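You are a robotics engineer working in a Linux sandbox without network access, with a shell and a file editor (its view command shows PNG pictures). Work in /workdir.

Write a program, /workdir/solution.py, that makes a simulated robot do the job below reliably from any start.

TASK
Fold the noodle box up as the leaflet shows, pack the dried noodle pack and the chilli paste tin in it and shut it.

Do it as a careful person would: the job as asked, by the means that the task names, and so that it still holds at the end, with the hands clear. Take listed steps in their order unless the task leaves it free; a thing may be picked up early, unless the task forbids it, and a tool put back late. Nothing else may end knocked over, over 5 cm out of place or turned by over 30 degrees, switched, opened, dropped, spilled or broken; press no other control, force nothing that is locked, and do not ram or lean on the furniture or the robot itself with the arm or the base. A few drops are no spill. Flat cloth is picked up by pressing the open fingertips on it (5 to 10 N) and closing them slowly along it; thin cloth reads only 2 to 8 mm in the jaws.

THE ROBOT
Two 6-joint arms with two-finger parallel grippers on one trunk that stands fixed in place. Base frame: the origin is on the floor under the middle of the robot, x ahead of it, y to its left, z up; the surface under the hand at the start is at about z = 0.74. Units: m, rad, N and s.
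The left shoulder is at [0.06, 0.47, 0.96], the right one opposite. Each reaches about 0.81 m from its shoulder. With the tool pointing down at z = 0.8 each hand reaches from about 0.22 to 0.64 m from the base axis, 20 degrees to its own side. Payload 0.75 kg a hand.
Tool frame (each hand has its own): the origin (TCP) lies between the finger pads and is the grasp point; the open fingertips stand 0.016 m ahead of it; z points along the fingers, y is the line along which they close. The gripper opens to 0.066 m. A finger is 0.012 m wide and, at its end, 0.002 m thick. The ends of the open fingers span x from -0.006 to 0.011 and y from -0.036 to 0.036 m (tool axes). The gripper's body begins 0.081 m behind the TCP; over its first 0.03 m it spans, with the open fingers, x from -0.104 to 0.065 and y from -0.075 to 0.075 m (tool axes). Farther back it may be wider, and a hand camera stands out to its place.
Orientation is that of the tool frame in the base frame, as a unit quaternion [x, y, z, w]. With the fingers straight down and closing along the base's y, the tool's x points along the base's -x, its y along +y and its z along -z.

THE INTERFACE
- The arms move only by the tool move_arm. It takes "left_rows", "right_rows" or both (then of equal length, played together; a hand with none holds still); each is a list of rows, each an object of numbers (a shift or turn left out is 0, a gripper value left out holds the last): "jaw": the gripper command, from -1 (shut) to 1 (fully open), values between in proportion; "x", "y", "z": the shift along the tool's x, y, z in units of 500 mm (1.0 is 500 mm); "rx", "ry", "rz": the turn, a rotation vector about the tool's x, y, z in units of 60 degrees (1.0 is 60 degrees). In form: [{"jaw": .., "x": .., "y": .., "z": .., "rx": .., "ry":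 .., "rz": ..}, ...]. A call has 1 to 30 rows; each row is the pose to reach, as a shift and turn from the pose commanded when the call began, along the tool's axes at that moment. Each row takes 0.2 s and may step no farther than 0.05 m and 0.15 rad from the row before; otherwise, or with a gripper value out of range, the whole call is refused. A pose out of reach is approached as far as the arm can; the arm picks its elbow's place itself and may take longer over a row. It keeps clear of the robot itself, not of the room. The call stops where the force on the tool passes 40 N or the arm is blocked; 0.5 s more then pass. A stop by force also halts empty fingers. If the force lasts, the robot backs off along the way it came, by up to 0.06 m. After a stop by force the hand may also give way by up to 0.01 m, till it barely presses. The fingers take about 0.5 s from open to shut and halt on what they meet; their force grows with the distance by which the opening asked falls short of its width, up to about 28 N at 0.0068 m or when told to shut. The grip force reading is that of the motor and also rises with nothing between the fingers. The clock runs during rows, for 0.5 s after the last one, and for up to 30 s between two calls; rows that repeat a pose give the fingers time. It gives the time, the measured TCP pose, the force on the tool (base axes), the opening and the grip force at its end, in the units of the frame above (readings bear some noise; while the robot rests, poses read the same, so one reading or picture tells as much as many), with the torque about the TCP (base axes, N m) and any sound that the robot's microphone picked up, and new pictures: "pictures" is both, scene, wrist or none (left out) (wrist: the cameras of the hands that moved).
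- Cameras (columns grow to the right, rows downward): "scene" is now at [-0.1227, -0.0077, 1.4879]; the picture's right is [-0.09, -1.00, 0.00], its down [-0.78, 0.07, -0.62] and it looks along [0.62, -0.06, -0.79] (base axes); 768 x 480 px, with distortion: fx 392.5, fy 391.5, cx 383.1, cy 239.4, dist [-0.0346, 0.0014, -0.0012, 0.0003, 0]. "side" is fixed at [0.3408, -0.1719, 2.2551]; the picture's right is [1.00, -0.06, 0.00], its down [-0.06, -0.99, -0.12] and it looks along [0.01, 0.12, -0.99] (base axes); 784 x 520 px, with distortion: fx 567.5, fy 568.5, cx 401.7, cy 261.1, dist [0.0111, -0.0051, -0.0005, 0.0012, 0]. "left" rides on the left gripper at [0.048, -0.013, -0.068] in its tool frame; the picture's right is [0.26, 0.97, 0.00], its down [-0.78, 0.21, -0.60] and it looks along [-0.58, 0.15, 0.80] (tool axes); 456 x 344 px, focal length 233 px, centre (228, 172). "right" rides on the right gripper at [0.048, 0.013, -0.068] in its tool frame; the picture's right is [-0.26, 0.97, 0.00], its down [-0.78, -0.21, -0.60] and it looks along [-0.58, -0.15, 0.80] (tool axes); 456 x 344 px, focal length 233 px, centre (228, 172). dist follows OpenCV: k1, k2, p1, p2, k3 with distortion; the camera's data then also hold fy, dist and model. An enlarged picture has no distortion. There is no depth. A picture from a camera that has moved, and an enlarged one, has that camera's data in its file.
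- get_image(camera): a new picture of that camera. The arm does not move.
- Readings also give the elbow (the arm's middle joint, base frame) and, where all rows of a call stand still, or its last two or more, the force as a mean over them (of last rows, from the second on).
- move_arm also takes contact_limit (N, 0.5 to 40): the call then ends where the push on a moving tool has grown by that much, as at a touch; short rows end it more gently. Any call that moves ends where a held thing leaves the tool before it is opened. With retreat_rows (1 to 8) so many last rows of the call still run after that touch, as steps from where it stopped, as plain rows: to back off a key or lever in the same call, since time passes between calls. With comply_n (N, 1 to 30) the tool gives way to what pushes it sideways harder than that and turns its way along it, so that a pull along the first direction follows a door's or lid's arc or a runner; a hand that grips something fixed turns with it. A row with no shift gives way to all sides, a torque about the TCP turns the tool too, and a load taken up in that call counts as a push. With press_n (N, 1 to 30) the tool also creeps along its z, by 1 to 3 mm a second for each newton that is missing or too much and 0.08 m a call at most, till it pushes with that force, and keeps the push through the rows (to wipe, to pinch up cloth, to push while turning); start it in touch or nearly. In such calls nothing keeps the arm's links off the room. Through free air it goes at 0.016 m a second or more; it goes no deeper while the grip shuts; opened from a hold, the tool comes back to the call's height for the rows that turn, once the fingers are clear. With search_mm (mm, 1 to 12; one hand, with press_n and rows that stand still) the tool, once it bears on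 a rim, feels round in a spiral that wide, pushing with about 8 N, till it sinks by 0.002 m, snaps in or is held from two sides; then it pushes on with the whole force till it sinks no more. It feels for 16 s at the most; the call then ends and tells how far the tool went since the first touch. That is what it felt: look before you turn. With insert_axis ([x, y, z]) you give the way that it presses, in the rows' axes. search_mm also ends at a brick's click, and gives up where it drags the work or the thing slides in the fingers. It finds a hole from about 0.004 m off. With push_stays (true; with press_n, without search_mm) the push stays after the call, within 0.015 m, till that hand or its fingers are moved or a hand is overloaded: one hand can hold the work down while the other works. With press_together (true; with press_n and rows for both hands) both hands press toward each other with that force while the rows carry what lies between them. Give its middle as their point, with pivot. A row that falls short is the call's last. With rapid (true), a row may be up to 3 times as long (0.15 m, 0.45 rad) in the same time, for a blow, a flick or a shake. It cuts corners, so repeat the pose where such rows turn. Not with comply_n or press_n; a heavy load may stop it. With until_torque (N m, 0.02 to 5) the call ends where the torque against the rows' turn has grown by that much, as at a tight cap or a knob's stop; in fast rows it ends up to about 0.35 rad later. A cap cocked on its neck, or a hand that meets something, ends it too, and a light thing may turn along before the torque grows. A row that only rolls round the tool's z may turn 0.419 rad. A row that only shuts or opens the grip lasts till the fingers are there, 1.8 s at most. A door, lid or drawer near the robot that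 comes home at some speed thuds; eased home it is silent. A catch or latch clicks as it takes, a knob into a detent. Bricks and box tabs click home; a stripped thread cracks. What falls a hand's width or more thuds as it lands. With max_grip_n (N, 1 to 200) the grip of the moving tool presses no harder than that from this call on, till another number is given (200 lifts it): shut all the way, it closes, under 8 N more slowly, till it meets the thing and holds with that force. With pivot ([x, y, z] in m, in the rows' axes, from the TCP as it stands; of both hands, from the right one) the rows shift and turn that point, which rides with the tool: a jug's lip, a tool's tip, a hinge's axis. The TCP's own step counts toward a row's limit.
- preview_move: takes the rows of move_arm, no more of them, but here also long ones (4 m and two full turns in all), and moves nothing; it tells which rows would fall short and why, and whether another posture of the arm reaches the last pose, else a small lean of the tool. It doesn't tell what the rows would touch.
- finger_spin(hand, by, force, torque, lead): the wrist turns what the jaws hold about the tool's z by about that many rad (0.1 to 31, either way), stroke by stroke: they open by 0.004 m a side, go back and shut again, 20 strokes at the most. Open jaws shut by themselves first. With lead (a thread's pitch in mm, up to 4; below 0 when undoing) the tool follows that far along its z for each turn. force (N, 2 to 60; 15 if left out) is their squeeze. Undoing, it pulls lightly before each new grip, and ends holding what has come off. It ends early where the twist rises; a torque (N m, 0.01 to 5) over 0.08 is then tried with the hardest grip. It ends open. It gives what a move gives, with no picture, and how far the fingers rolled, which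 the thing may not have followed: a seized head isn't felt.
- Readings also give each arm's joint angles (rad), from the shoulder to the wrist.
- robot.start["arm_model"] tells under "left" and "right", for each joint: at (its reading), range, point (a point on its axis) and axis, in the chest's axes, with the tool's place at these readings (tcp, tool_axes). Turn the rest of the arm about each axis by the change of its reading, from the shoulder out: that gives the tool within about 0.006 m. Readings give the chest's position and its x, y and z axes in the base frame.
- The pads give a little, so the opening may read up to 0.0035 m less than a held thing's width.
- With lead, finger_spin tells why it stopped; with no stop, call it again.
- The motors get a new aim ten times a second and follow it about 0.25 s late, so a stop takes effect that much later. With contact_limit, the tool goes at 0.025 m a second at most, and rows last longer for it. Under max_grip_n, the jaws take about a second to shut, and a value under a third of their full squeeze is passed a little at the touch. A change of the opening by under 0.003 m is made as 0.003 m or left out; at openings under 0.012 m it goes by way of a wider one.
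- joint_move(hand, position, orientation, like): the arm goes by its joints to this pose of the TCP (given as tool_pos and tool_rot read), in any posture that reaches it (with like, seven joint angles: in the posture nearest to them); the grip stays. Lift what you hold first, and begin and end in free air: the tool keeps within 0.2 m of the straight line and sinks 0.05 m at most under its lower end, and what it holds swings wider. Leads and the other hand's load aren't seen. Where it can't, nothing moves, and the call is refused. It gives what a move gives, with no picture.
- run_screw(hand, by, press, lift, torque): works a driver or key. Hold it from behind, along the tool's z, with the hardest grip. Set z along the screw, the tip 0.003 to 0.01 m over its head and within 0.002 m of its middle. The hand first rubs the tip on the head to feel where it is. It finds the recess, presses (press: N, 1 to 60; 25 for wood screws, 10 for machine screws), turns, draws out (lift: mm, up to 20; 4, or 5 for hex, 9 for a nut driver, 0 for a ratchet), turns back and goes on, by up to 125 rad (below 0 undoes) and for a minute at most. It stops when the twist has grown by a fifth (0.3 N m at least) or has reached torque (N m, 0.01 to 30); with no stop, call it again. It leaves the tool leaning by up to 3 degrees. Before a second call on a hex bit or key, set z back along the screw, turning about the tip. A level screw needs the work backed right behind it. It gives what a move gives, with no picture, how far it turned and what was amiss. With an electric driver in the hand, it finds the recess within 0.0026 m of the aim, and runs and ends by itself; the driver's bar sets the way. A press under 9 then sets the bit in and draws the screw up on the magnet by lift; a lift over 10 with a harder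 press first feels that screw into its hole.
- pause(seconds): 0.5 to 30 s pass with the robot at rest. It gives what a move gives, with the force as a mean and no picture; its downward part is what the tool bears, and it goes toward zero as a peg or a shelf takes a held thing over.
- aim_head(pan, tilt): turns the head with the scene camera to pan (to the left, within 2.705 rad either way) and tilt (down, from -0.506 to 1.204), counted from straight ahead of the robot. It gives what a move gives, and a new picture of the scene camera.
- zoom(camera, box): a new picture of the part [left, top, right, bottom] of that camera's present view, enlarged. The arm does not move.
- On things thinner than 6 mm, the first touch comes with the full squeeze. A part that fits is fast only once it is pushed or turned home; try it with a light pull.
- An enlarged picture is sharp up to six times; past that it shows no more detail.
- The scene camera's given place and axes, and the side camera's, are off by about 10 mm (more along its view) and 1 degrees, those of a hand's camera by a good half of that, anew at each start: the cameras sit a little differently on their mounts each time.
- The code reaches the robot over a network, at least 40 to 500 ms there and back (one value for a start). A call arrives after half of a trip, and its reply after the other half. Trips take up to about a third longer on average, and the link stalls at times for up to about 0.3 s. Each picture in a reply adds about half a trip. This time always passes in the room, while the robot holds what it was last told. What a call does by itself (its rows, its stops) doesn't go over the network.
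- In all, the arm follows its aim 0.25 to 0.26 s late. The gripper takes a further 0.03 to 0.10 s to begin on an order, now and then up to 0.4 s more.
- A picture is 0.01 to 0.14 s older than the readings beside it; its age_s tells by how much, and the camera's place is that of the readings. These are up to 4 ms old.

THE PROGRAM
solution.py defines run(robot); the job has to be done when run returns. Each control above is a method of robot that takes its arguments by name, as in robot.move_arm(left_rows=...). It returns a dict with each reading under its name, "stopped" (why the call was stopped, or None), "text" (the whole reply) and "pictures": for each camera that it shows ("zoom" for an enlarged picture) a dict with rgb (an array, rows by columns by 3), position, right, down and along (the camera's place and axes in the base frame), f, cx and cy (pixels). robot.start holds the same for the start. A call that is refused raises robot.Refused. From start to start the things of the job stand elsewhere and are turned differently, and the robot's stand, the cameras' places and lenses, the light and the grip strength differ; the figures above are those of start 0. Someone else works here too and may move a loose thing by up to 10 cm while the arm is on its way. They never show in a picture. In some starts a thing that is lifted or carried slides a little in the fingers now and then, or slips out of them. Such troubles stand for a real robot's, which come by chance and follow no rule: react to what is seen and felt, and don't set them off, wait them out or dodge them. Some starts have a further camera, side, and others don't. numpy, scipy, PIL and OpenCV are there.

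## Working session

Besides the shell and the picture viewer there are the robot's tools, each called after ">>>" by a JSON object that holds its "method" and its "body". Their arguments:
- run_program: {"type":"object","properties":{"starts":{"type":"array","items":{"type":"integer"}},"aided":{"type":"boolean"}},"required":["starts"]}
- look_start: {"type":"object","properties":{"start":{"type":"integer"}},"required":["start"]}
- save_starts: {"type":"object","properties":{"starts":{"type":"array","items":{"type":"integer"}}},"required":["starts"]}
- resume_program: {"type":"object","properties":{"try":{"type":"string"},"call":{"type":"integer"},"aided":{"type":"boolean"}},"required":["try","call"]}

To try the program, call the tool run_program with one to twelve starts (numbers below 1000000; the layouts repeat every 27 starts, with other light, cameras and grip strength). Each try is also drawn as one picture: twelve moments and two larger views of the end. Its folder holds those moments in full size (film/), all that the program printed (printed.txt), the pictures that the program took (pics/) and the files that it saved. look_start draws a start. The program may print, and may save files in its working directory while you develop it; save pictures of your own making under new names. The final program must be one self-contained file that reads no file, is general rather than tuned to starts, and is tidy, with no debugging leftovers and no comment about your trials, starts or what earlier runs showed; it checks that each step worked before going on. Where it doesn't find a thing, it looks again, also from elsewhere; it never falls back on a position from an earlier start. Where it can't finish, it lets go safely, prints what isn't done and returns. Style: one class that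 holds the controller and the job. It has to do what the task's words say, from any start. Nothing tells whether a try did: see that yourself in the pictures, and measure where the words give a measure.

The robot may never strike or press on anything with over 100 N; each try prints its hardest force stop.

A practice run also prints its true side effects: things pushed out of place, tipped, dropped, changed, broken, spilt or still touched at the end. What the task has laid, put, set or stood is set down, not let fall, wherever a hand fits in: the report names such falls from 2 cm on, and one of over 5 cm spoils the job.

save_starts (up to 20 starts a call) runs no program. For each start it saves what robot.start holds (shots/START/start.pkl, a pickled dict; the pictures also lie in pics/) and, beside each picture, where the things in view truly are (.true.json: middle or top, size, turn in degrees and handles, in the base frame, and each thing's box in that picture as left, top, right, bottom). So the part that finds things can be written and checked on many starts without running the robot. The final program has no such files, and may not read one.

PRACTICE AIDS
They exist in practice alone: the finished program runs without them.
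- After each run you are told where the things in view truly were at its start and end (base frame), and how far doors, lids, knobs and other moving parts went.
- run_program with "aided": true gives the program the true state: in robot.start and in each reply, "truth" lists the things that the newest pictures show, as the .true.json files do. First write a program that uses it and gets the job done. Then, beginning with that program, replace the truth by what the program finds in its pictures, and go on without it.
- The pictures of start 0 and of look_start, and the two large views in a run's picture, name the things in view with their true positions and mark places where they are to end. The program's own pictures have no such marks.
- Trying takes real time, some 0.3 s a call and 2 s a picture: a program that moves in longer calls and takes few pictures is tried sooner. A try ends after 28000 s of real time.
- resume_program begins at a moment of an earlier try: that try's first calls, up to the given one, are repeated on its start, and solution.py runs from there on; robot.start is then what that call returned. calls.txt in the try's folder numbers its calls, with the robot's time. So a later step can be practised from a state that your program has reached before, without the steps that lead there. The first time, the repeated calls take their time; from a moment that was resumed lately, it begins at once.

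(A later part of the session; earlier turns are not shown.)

View /workdir/tmp/ov0.jpg

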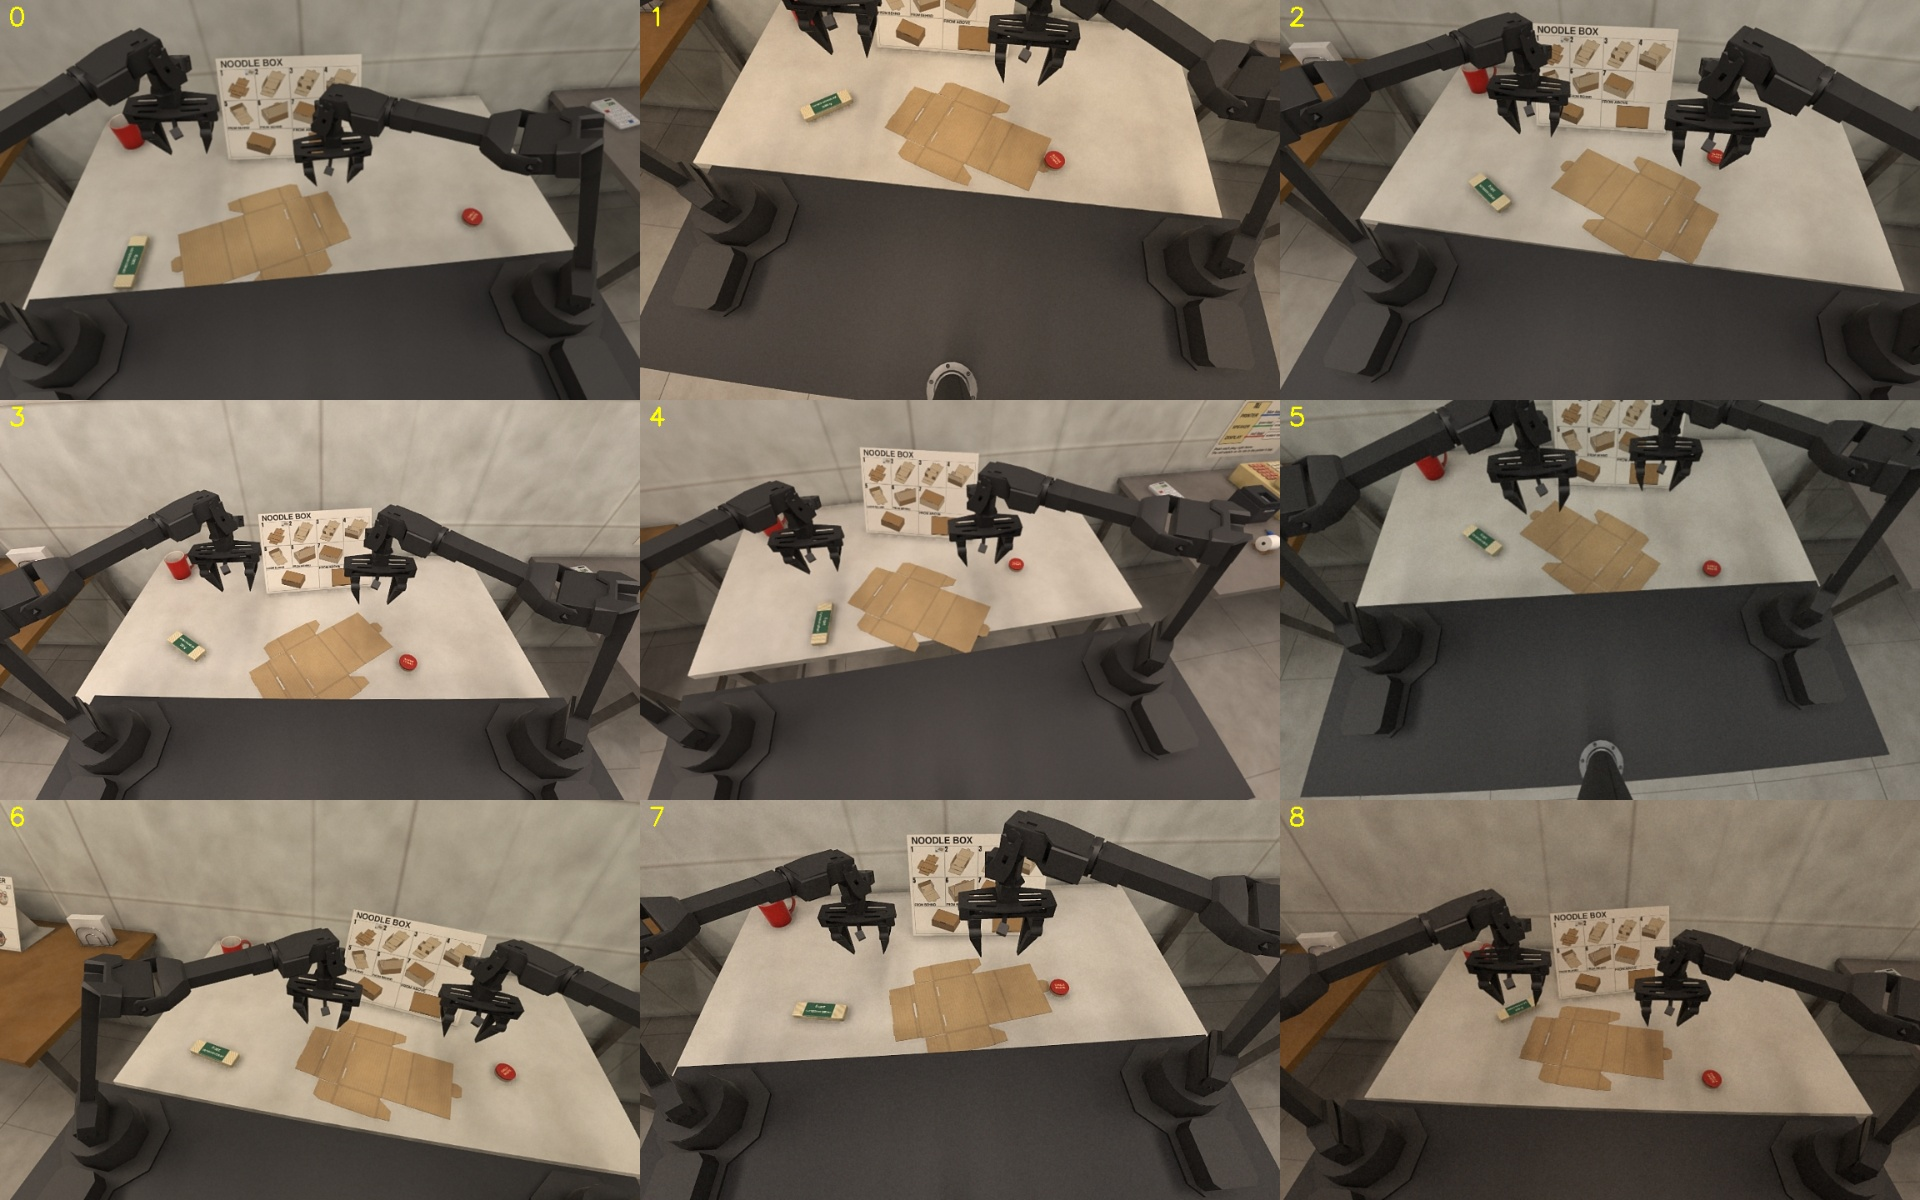

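View /workdir/tmp/ov1.jpg

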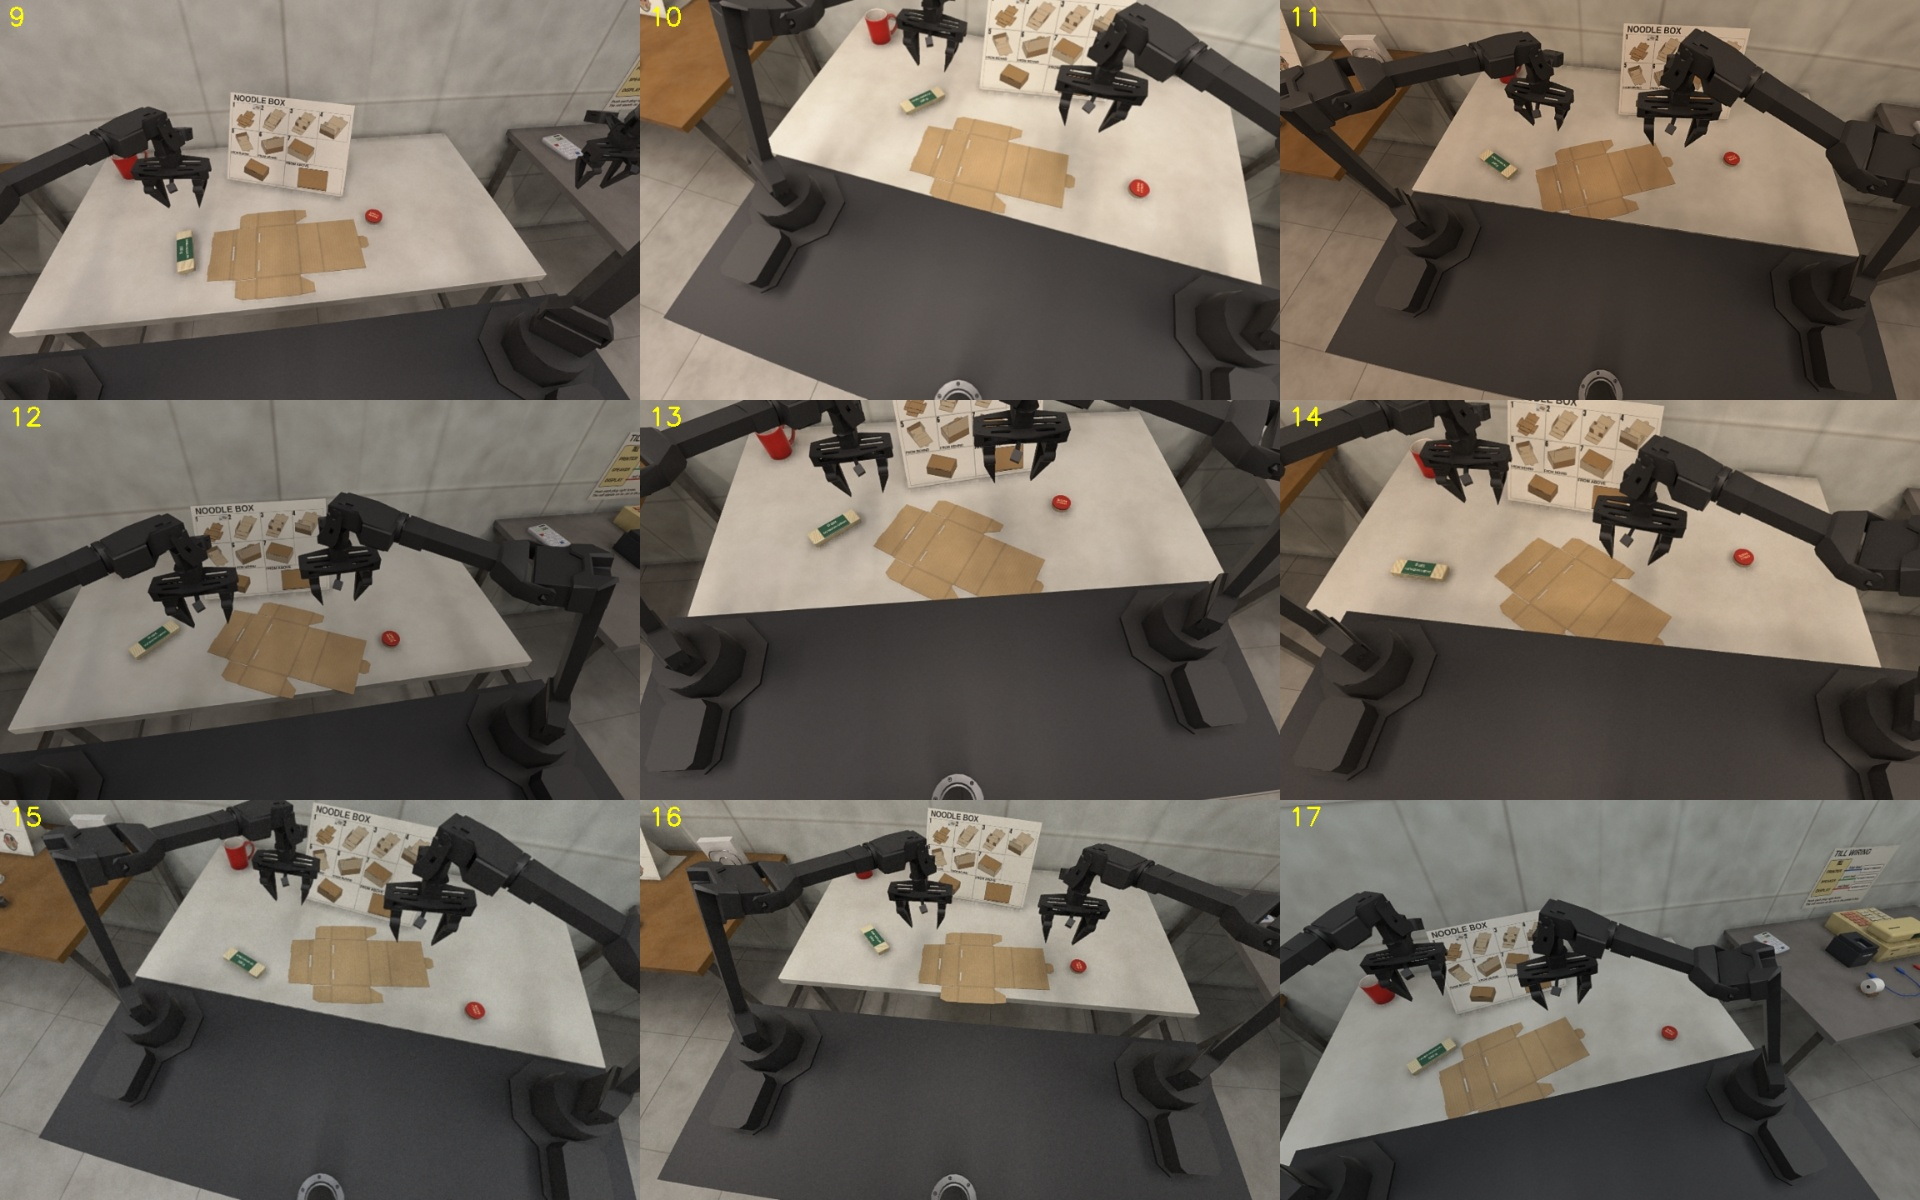

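View /workdir/tmp/ov2.jpg

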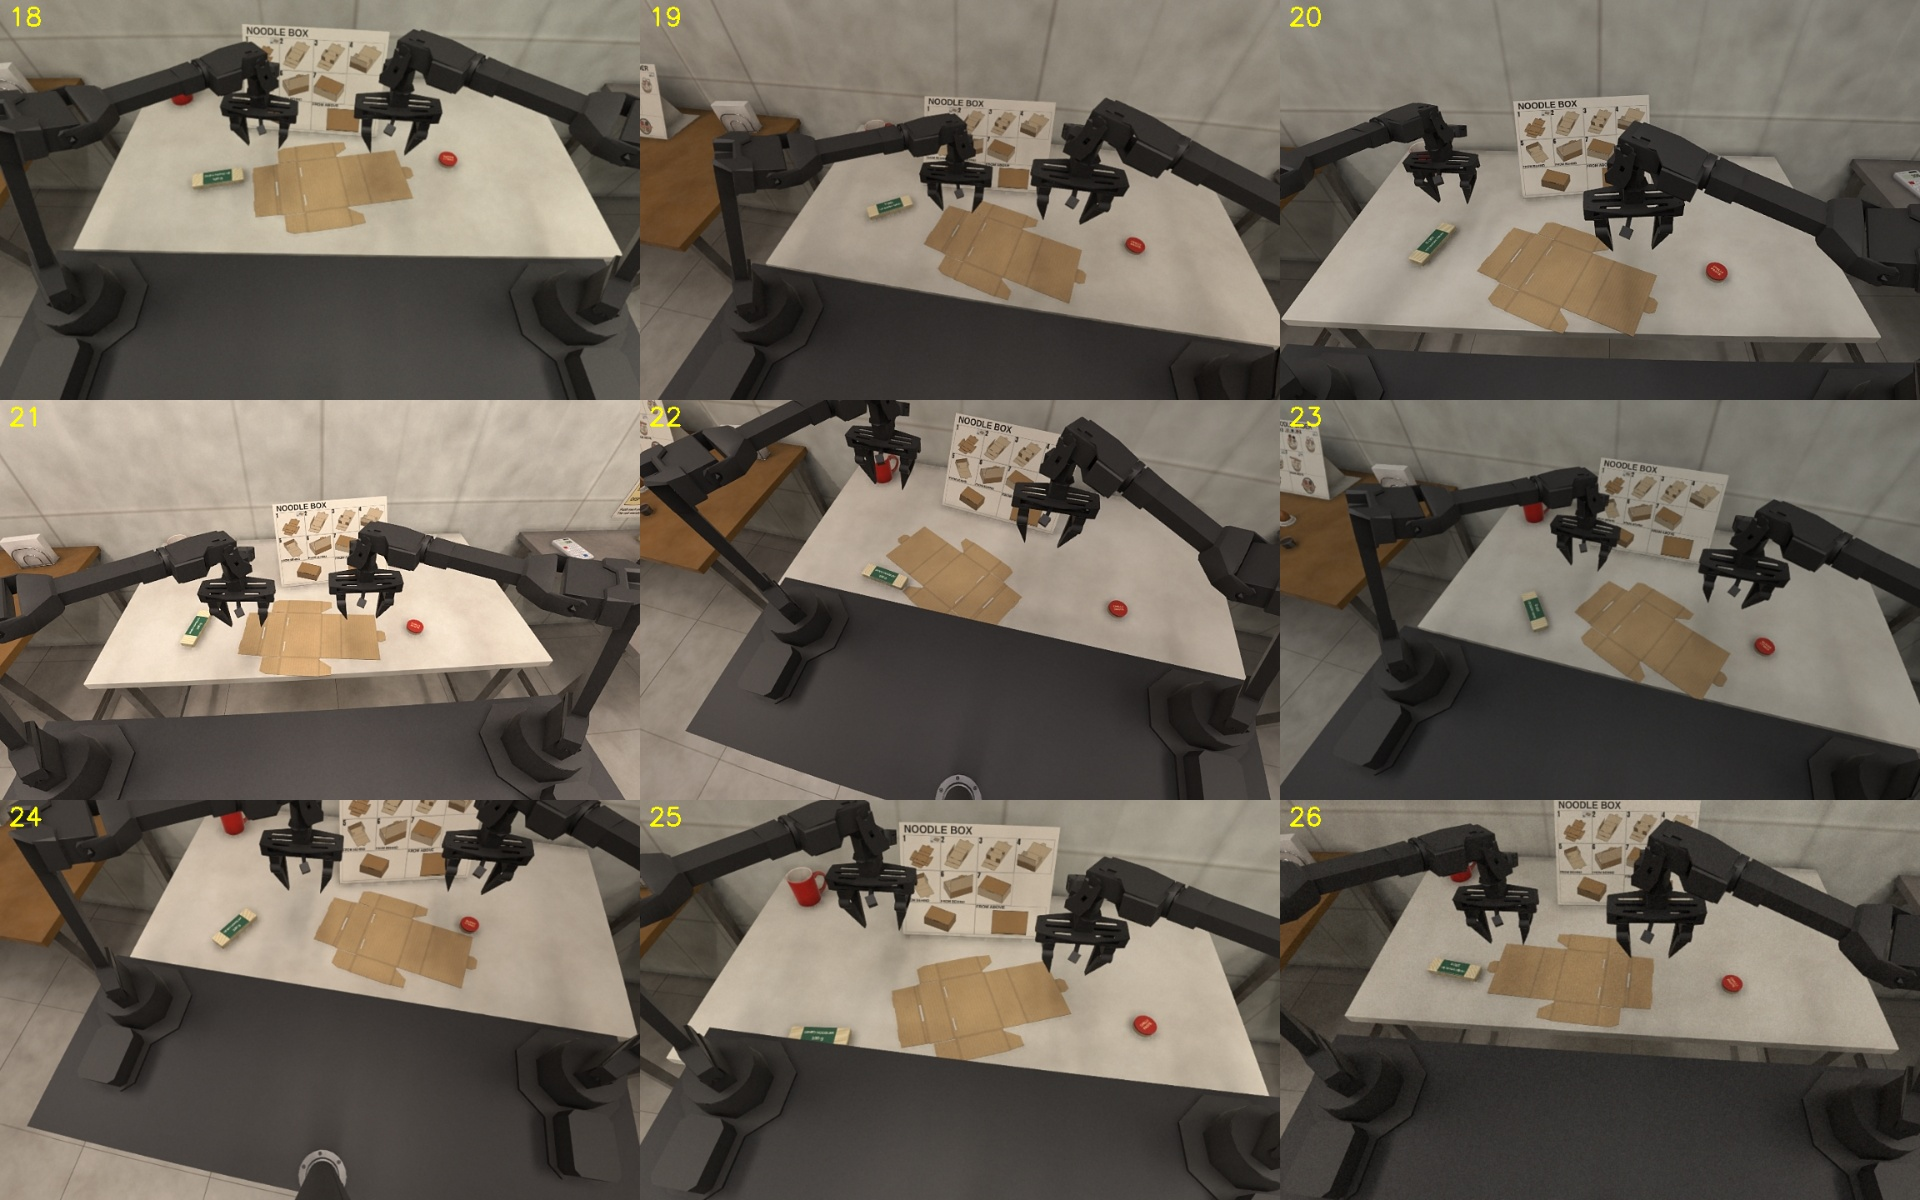

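```bash
cd /workdir; cat > solution.py <<'E'
import numpy as np
def run(robot):
    r=robot.joint_move(hand='left',position=[0.35,0.42,1.05],orientation=[0,1,0,0])
    print(r['text'])
    r=robot.joint_move(hand='right',position=[0.35,-0.42,1.05],orientation=[0,1,0,0])
    r=robot.aim_head(pan=0.0,tilt=0.75)
    print(r['text'])
    p=r['pictures']['scene']
    def pr(X):
        d=np.array(X)-p['position']
        return np.array([d@p['right']/(d@p['along'])*p['f']+p['cx'],d@p['down']/(d@p['along'])*p['f']+p['cy']])
    c=pr([0.742,-0.118,0.873])
    r=robot.zoom(camera='scene',box=[int(c[0]-110),int(c[1]-70),int(c[0]+110),int(c[1]+70)])
    print(r['text'])
    for dx in (-1,1):
        for dy in (-1,1):
            cc=c+[45*dx,28*dy]
            robot.zoom(camera='scene',box=[int(cc[0]-56),int(cc[1]-35),int(cc[0]+56),int(cc[1]+35)])
    c=pr([0.371,-0.018,0.74])
    r=robot.zoom(camera='scene',box=[int(c[0]-128),int(c[1]-80),int(c[0]+128),int(c[1]+80)])
    p=robot.start['pictures']['side']
    c=pr([0.371,0.02,0.74])
    r=robot.zoom(camera='side',box=[int(c[0]-135),int(c[1]-90),int(c[0]+135),int(c[1]+90)])
E
```

```text
(no output)
```

>>> {"method": "run_program", "body": {"starts": [5], "aided": true}}

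```text
start 5: the program ran to its end; ended at 11 s after 10 calls; force stops 0; side effects: none; picture: runs/003_start5/film.png
truly, at the start (base frame, m): noodle box middle [0.371, -0.018, 0.741], turned -40.0 degrees; dried noodle pack middle [0.432, 0.34, 0.749], turned 49.0 degrees; noodle box inside top [0.372, -0.016, 0.742], turned -40.0 degrees; chilli paste tin middle [0.279, -0.37, 0.748], turned -99.0 degrees; noodle box right front ear middle [0.408, -0.163, 0.741], turned to -0.0 degrees (shut 90.0, open 0.0); noodle box wall top middle [0.288, -0.116, 0.741], turned to -0.0 degrees (shut 90.0, open 0.0); noodle box front wall middle [0.311, -0.089, 0.741], turned to -0.0 degrees (shut 90.0, open 0.0); noodle box right side middle [0.464, -0.097, 0.741], turned to 0.0 degrees (shut 90.0, open 0.0); noodle box inner wall middle [0.266, -0.142, 0.741], turned to -0.0 degrees (shut 90.0, open 0.0); noodle box left side middle [0.277, 0.06, 0.741], turned to 0.0 degrees (shut 90.0, open 0.0); noodle box left back ear middle [0.32, 0.122, 0.741], turned to 0.0 degrees (shut 90.0, open 0.0); noodle box right back ear middle [0.517, -0.045, 0.741], turned to 0.0 degrees (shut 90.0, open 0.0); noodle box left front ear middle [0.222, -0.006, 0.741], turned to -0.0 degrees (shut 90.0, open 0.0); noodle box back wall middle [0.431, 0.053, 0.741], turned to -0.0 degrees (shut 90.0, open 0.0); noodle box lid middle [0.489, 0.122, 0.741], turned to 0.0 degrees (shut 90.0, open 0.0); leaflet middle [0.742, -0.118, 0.873], turned -97.0 degrees
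truly, at the end (base frame, m): noodle box middle [0.371, -0.018, 0.741], turned -40.0 degrees; dried noodle pack middle [0.432, 0.34, 0.749], turned 49.0 degrees; noodle box inside top [0.372, -0.016, 0.742], turned -40.0 degrees; chilli paste tin middle [0.279, -0.37, 0.748], turned -99.0 degrees; noodle box right front ear middle [0.408, -0.163, 0.741], turned to -0.0 degrees (shut 90.0, open 0.0); noodle box inner wall middle [0.266, -0.142, 0.741], turned to -0.0 degrees (shut 90.0, open 0.0); noodle box left back ear middle [0.32, 0.122, 0.741], turned to 0.0 degrees (shut 90.0, open 0.0); noodle box lid tongue middle [0.535, 0.176, 0.741], turned to 0.0 degrees (shut 90.0, open 0.0); noodle box wall top middle [0.288, -0.116, 0.741], turned to -0.0 degrees (shut 90.0, open 0.0); noodle box lid middle [0.489, 0.122, 0.741], turned to 0.0 degrees (shut 90.0, open 0.0); noodle box front wall middle [0.311, -0.089, 0.741], turned to -0.0 degrees (shut 90.0, open 0.0)
truly, parts that move: noodle box right front ear turns from 90 (shut) to 0 (open) degrees: -0 at the start, -0 to -0 on the way, -0 at the end; noodle box wall top turns from 90 (shut) to 0 (open) degrees: -0 at the start, -0 to -0 on the way, -0 at the end; noodle box front wall turns from 90 (shut) to 0 (open) degrees: -0 at the start, -0 to -0 on the way, -0 at the end; noodle box right side turns from 90 (shut) to 0 (open) degrees: 0 at the start, 0 to 0 on the way, 0 at the end; noodle box inner wall turns from 90 (shut) to 0 (open) degrees: -0 at the start, -0 to -0 on the way, -0 at the end; noodle box left side turns from 90 (shut) to 0 (open) degrees: 0 at the start, 0 to 0 on the way, 0 at the end; noodle box left back ear turns from 90 (shut) to 0 (open) degrees: 0 at the start, 0 to 0 on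 the way, 0 at the end; noodle box right back ear turns from 90 (shut) to 0 (open) degrees: 0 at the start, 0 to 0 on the way, 0 at the end
clock: 1.9
left_tool_pos: [0.3508, 0.4198, 1.0443]
left_tool_rot: [0.001, 1.0, 0.002, -0.009]
left_contact_force: [7.0, -0.6, 3.4]
left_ft_torque: [0.08, 0.14, 0.04]
left_grip_width: 0.066
left_grasp_force: 0.0
left_joint angles: [0.173, -0.195, 0.0, 1.84, 0.0, 1.518, 0.169]
left_elbow: [0.0601, 0.4699, 1.2659]
right_tool_pos: [0.38, -0.1723, 0.9945]
right_tool_rot: [-0.002, 1.0, -0.005, -0.004]
right_contact_force: [3.1, 2.9, 1.0]
right_ft_torque: [-0.16, 0.21, -0.03]
right_grip_width: 0.066
right_grasp_force: 0.1
right_joint angles: [0.75, 0.286, 0.0, 1.407, 0.0, 1.463, 0.745]
right_elbow: [0.1641, -0.3732, 1.2311]
chest position: [-0.0003, -0.0001, 0.96]
chest axes: [[1.0, 0.0001, 0.0], [-0.0001, 1.0, 0.0], [0.0, 0.0, 1.0]]
head pan, tilt: [-0.049, 1.124]
clock: 5.5
left_tool_pos: [0.3503, 0.4198, 1.044]
left_tool_rot: [0.002, 1.0, 0.002, -0.009]
left_contact_force: [5.9, -1.5, 1.7]
left_ft_torque: [0.07, 0.15, -0.04]
left_grip_width: 0.066
left_grasp_force: 0.0
left_joint angles: [0.171, -0.197, 0.0, 1.841, 0.0, 1.518, 0.168]
left_elbow: [0.0601, 0.4699, 1.2659]
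right_tool_pos: [0.352, -0.4196, 1.0444]
right_tool_rot: [0.0, 1.0, -0.002, -0.009]
right_contact_force: [6.4, 1.1, 1.0]
right_ft_torque: [-0.01, -0.28, -0.02]
right_grip_width: 0.066
right_grasp_force: 0.0
right_joint angles: [0.171, -0.194, 0.0, 1.836, -0.002, 1.517, 0.171]
right_elbow: [0.061, -0.47, 1.2659]
chest position: [-0.0003, -0.0001, 0.96]
chest axes: [[1.0, 0.0, 0.0], [0.0, 1.0, 0.0], [0.0, 0.0, 1.0]]
head pan, tilt: [0.0, 0.752]
3.39 times; it has an f, cx and cy of its own
```

```bash
cd /workdir; ls runs/003_start5 runs/003_start5/*/; cat runs/003_start5/calls.txt
```

```text
runs/003_start5:
calls.txt
film
film.png
pics
printed.txt
solution.py

runs/003_start5/film/:
00_0s.png
01_0s.png
02_0s.png
03_5s.png
04_5s.png
05_5s.png
06_5s.png
07_5s.png
08_5s.png
09_11s.png
10_11s.png
11_11s.png

runs/003_start5/pics/:
000_left.json
000_left.png
000_right.json
000_right.png
000_scene.json
000_scene.png
000_side.json
000_side.png
003_scene.json
003_scene.png
004_zoom.json
004_zoom.png
005_zoom.json
005_zoom.png
006_zoom.json
006_zoom.png
007_zoom.json
007_zoom.png
008_zoom.json
008_zoom.png
009_zoom.json
009_zoom.png
010_zoom.json
010_zoom.png
1 1.9 s joint_move
2 3.8 s joint_move
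3 5.5 s aim_head
4 6.2 s zoom
5 6.8 s zoom
6 7.5 s zoom
7 8.2 s zoom
8 8.9 s zoom
9 9.6 s zoom
10 10.3 s zoom
```

View /workdir/runs/003_start5/pics/004_zoom.png

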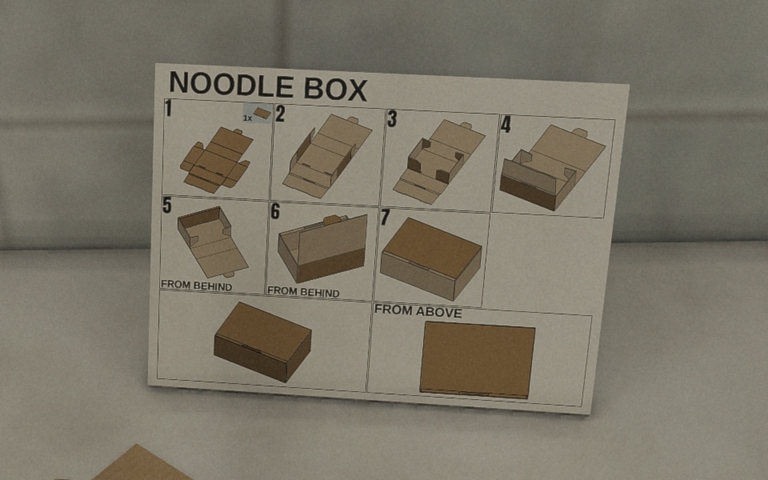

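```bash
cd /workdir; python3 -c "
import cv2,numpy as np
I=[cv2.imread(f'runs/003_start5/pics/00{i}_zoom.png') for i in (5,6,7,8)]
print(I[0].shape)
g=np.vstack([np.hstack([I[0],I[2]]),np.hstack([I[1],I[3]])])
cv2.imwrite('tmp/leaf.png',cv2.resize(g,None,fx=1.3,fy=1.3,interpolation=cv2.INTER_CUBIC))
"
```

```text
(480, 768, 3)
```

View /workdir/tmp/leaf.png

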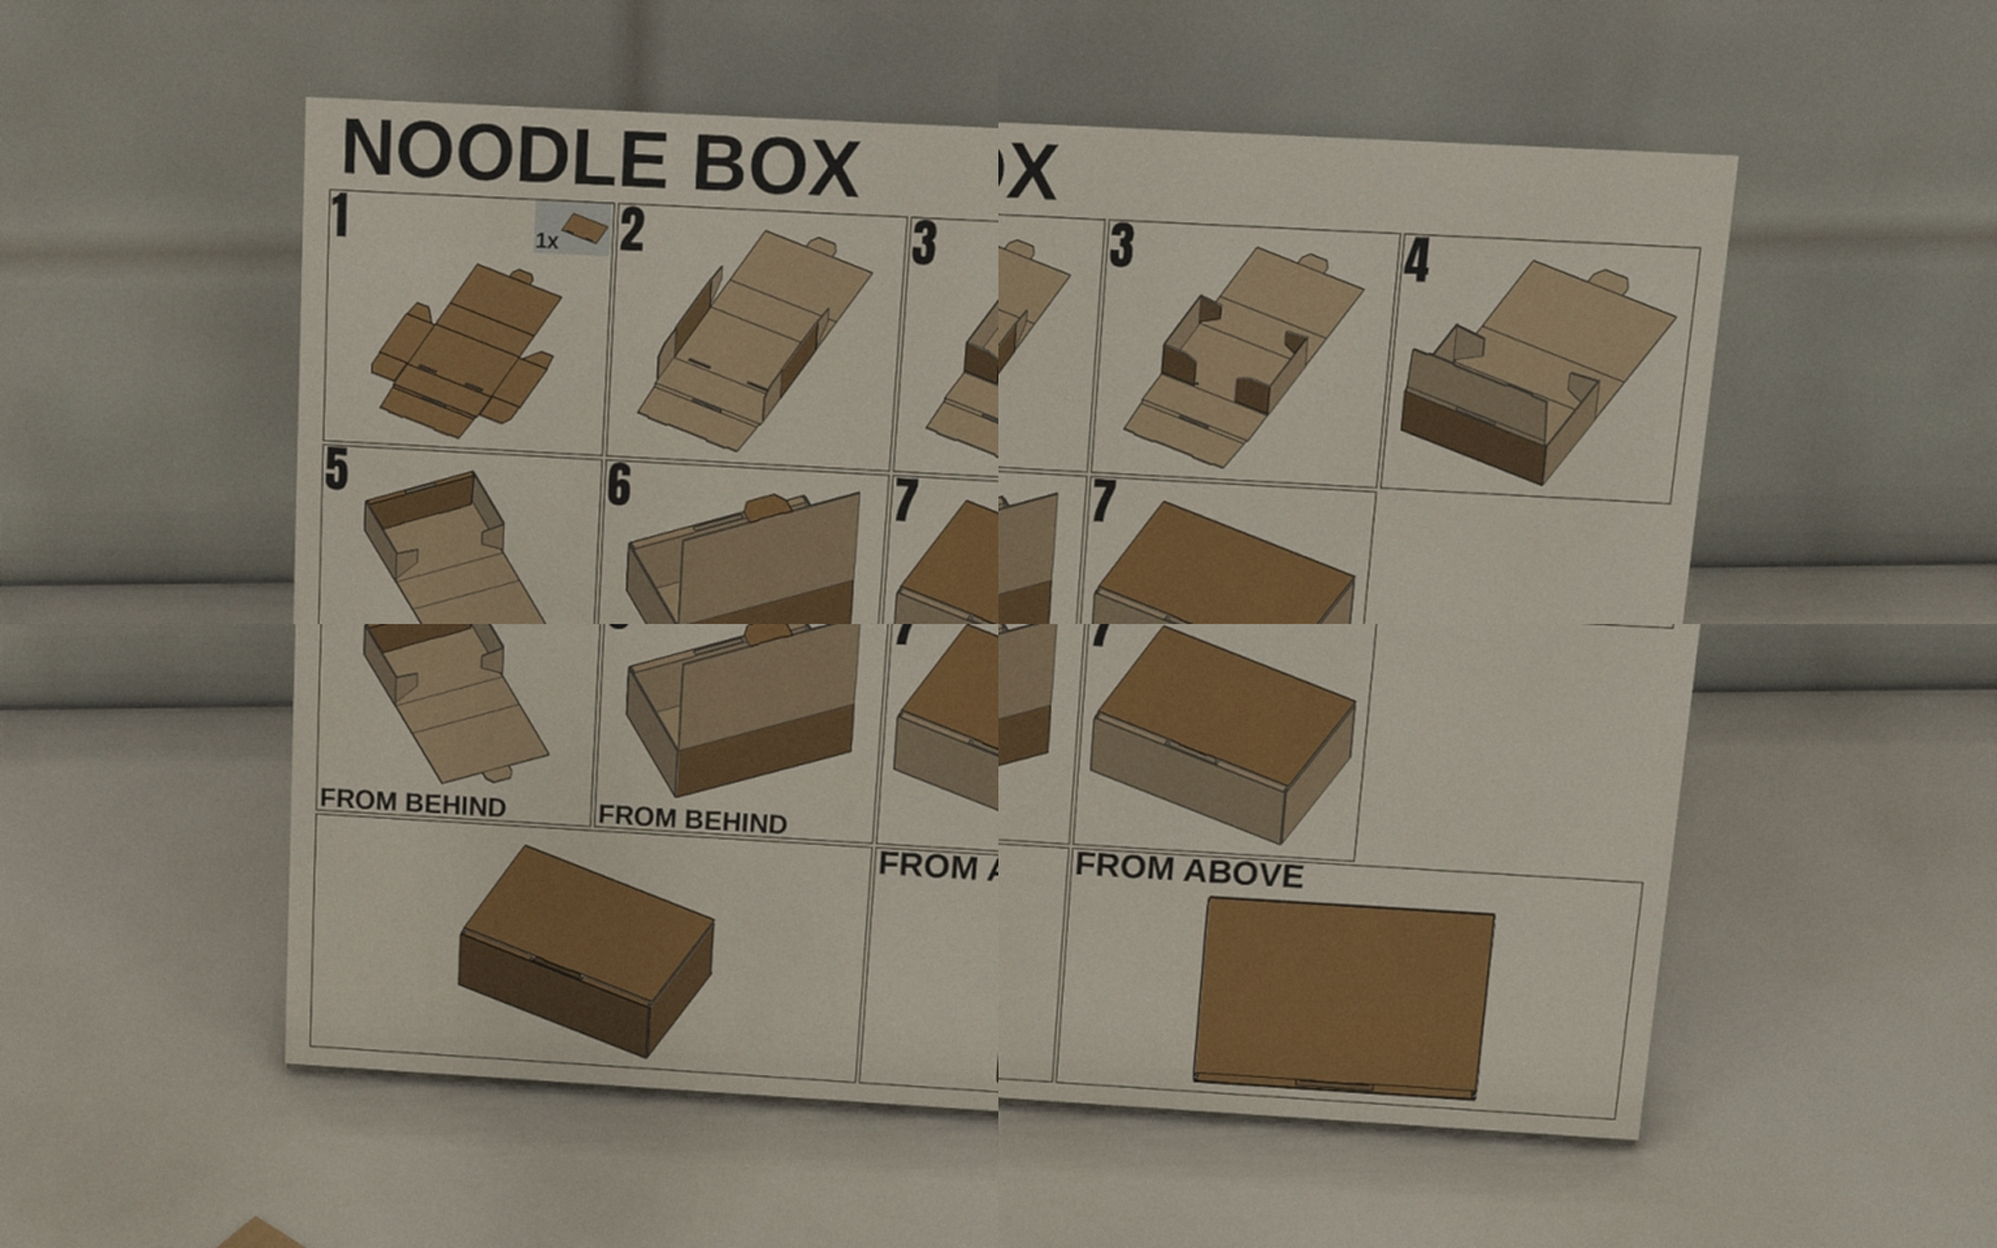

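View /workdir/runs/003_start5/pics/010_zoom.png

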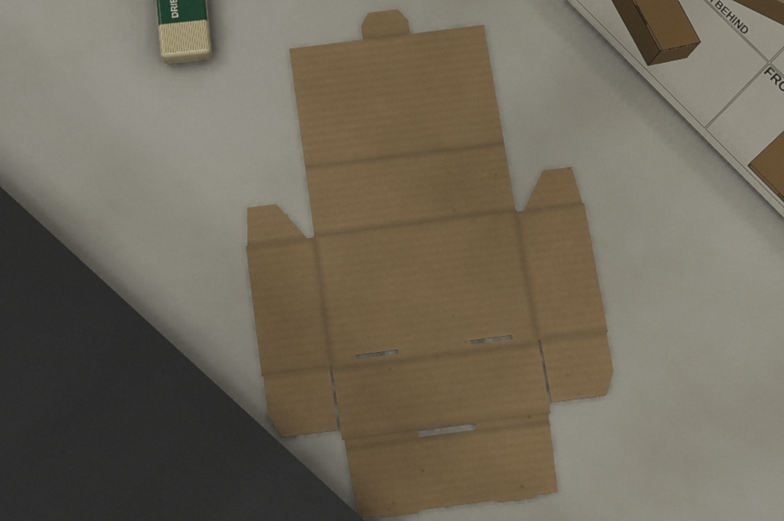

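```bash
cd /workdir; cat > tools/geo.py <<'E'
import json,pickle,numpy as np,collections
acc=collections.defaultdict(list)
for s in range(27):
    th={}
    for c in ['scene','side','left','right']:
        for t in json.load(open(f'shots/{s}/pics/000_{c}.true.json'))['things']: th.setdefault(t['name'],t)
    b=th['noodle box']; c=np.array(b['centre'][:2])
    if 'noodle box lid' not in th or 'noodle box inner wall' not in th: continue
    d=np.array(th['noodle box lid']['centre'][:2])-th['noodle box inner wall']['centre'][:2]
    Y=d/np.linalg.norm(d); X=np.array([Y[1],-Y[0]])
    for n,t in th.items():
        if not n.startswith('noodle box '): continue
        for k in ('centre','pivot','handles','top'):
            if k in t:
                p=np.array(t[k]).reshape(-1)[:2]-c
                acc[n,k].append([p@X,p@Y])
for k in sorted(acc): print(k,np.round(np.mean(acc[k],0)*1000,1),np.round(np.std(acc[k],0)*1000,1))
E
python3 tools/geo.py; cat runs/003_start5/pics/010_zoom.json; python3 - <<'E'
import json
for t in json.load(open('/workdir/shots/5/pics/000_side.true.json'))['things']:
    if 'noodle' not in t['name']: print(t)
E
```

```text
('noodle box back wall', 'centre') [-0.  93.5] [0.4 0.4]
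('noodle box back wall', 'pivot') [ 0.1 61.2] [0.4 0.3]
('noodle box front wall', 'centre') [  0.  -92.3] [0.4 0.4]
('noodle box front wall', 'pivot') [  0.  -61.2] [0.4 0.3]
('noodle box inner wall', 'centre') [   0.  -161.9] [0.3 0.4]
('noodle box inner wall', 'handles') [  -0.  -184.7] [0.5 0.5]
('noodle box inner wall', 'pivot') [   0.2 -131.2] [0.4 0.5]
('noodle box inside', 'top') [0.1 2.8] [0.5 0.5]
('noodle box left back ear', 'centre') [-128.8   74.9] [0.4 0.5]
('noodle box left back ear', 'handles') [-130.    86.8] [0.3 0.5]
('noodle box left back ear', 'pivot') [-124.5   58.8] [0.5 0.4]
('noodle box left front ear', 'centre') [-121.6  -86.2] [0.4 0.5]
('noodle box left front ear', 'handles') [-109.4 -106.8] [0.5 0.4]
('noodle box left front ear', 'pivot') [-122.5  -58.8] [0.4 0.4]
('noodle box left side', 'centre') [-1.22e+02  1.00e-01] [0.4 0.5]
('noodle box left side', 'pivot') [-90.9   0. ] [0.4 0.4]
('noodle box lid', 'centre') [  0.  184.1] [0.3 0.4]
('noodle box lid', 'pivot') [  0.  125.4] [0.4 0.5]
('noodle box lid tongue', 'centre') [ -0.  254.8] [0.4 0.4]
('noodle box lid tongue', 'handles') [ -0.  260.5] [0.5 0.5]
('noodle box lid tongue', 'pivot') [2.000e-01 2.425e+02] [0.4 0.4]
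('noodle box right back ear', 'centre') [129.1  74.8] [0.3 0.5]
('noodle box right back ear', 'handles') [134.6  86.8] [0.3 0.4]
('noodle box right back ear', 'pivot') [124.6  58.9] [0.4 0.3]
('noodle box right front ear', 'centre') [121.9 -86.3] [0.4 0.4]
('noodle box right front ear', 'handles') [ 117.5 -106.8] [0.4 0.4]
('noodle box right front ear', 'pivot') [122.5 -58.8] [0.4 0.5]
('noodle box right side', 'centre') [ 1.222e+02 -1.000e-01] [0.4 0.4]
('noodle box right side', 'pivot') [91. -0.] [0.3 0.4]
('noodle box wall top', 'centre') [ 1.000e-01 -1.273e+02] [0.4 0.4]
('noodle box wall top', 'pivot') [ 1.000e-01 -1.233e+02] [0.5 0.4]
{"position": [0.11, -0.1222, 1.7869], "right": [0.6797, -0.7335, 0.0], "down": [-0.7177, -0.6651, -0.2064], "along": [0.1514, 0.1403, -0.9785], "f": 1213.7, "cx": 313.6, "cy": 335.4, "age_s": 0.028}{'name': 'chilli paste tin', 'centre': [0.279, -0.37, 0.748], 'size': [0.054, 0.054, 0.017], 'yaw': -99.0, 'tilt': 0, 'foot_top_z': [0.74, 0.757], 'box': [514, 356, 538, 380]}
{'name': 'leaflet', 'centre': [0.742, -0.118, 0.873], 'size': [0.42, 0.193, 0.265], 'yaw': -97.0, 'tilt': 0, 'foot_top_z': [0.74, 1.005], 'box': [481, 31, 707, 249]}
```

View /workdir/runs/003_start5/film.png

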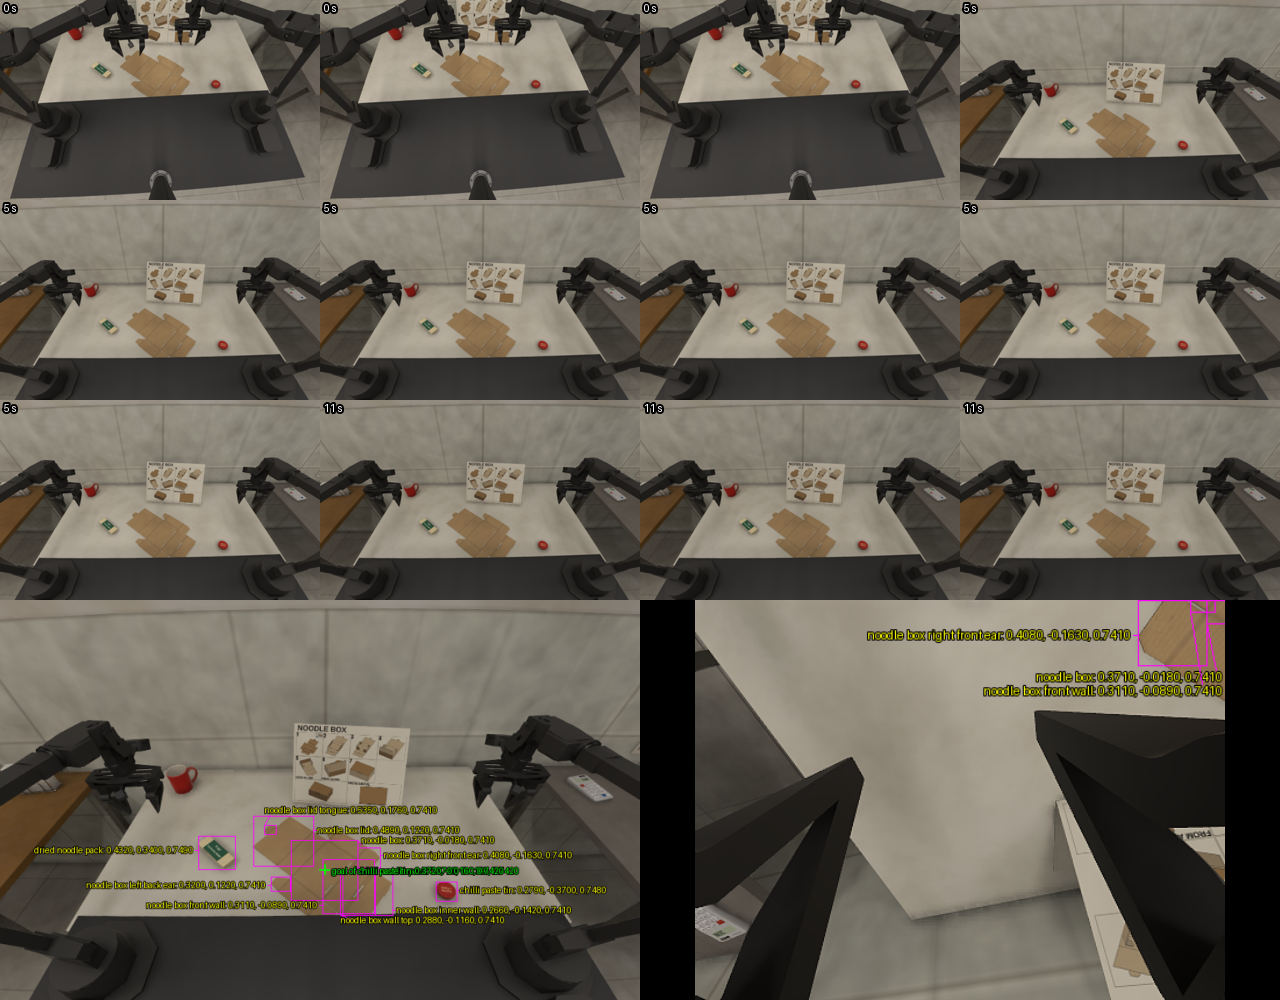

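```bash
cd /workdir; cat > solution.py <<'E'
import numpy as np, pickle
from scipy.spatial.transform import Rotation as Rot
def run(robot):
    r=robot.joint_move(hand='left',position=[0.35,0.47,1.05],orientation=[0,1,0,0])
    r=robot.joint_move(hand='right',position=[0.35,-0.47,1.05],orientation=[0,1,0,0])
    r=robot.aim_head(pan=0.0,tilt=0.9)
    print([k for k in r]); print(r.get('truth'))
    def pr(p,X):
        d=np.array(X)-p['position']
        return np.array([d@p['right']/(d@p['along'])*p['f']+p['cx'],d@p['down']/(d@p['along'])*p['f']+p['cy']])
    p=robot.start['pictures']['side']
    def zoom(cam,p,X,w):
        c=pr(p,X); h=w*p['rgb'].shape[0]/p['rgb'].shape[1]
        return robot.zoom(camera=cam,box=[int(c[0]-w),int(c[1]-h),int(c[0]+w),int(c[1]+h)])
    zoom('side',p,[0.447,-0.02,0.74],170)
    ps=r['pictures']['scene']
    zoom('scene',ps,[0.447,-0.02,0.74],130)
    zoom('scene',ps,[0.44,0.12,0.74],80)
    # fingers
    for ax in ([0,0,0],[0,0,1.57]):
        q=(Rot.from_rotvec(ax)*Rot.from_quat([0,1,0,0])).as_quat()
    # tool z along +y, closing along x  (seen from the side camera above)
    R=np.array([[0,0,-1],[-1,0,0],[0,1,0]],float).T
    for R in (np.array([[0,0,-1],[-1,0,0],[0,1,0]],float).T, np.array([[1,0,0],[0,0,-1],[0,1,0]],float).T):
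        try:
            r=robot.joint_move(hand='right',position=[0.35,0.0,1.1],orientation=list(Rot.from_matrix(R).as_quat()))
            print(r['text'])
            zoom('side',p,[0.35,-0.07,1.1],100)
            r=robot.move_arm(right_rows=[{'jaw':-1}]*4)
            print('truth' in r, r['right_grip_width'])
            zoom('side',p,[0.35,-0.05,1.1],66)
            r=robot.move_arm(right_rows=[{'jaw':1}]*4)
        except robot.Refused as e: print(e)
E
```

```text
(no output)
```

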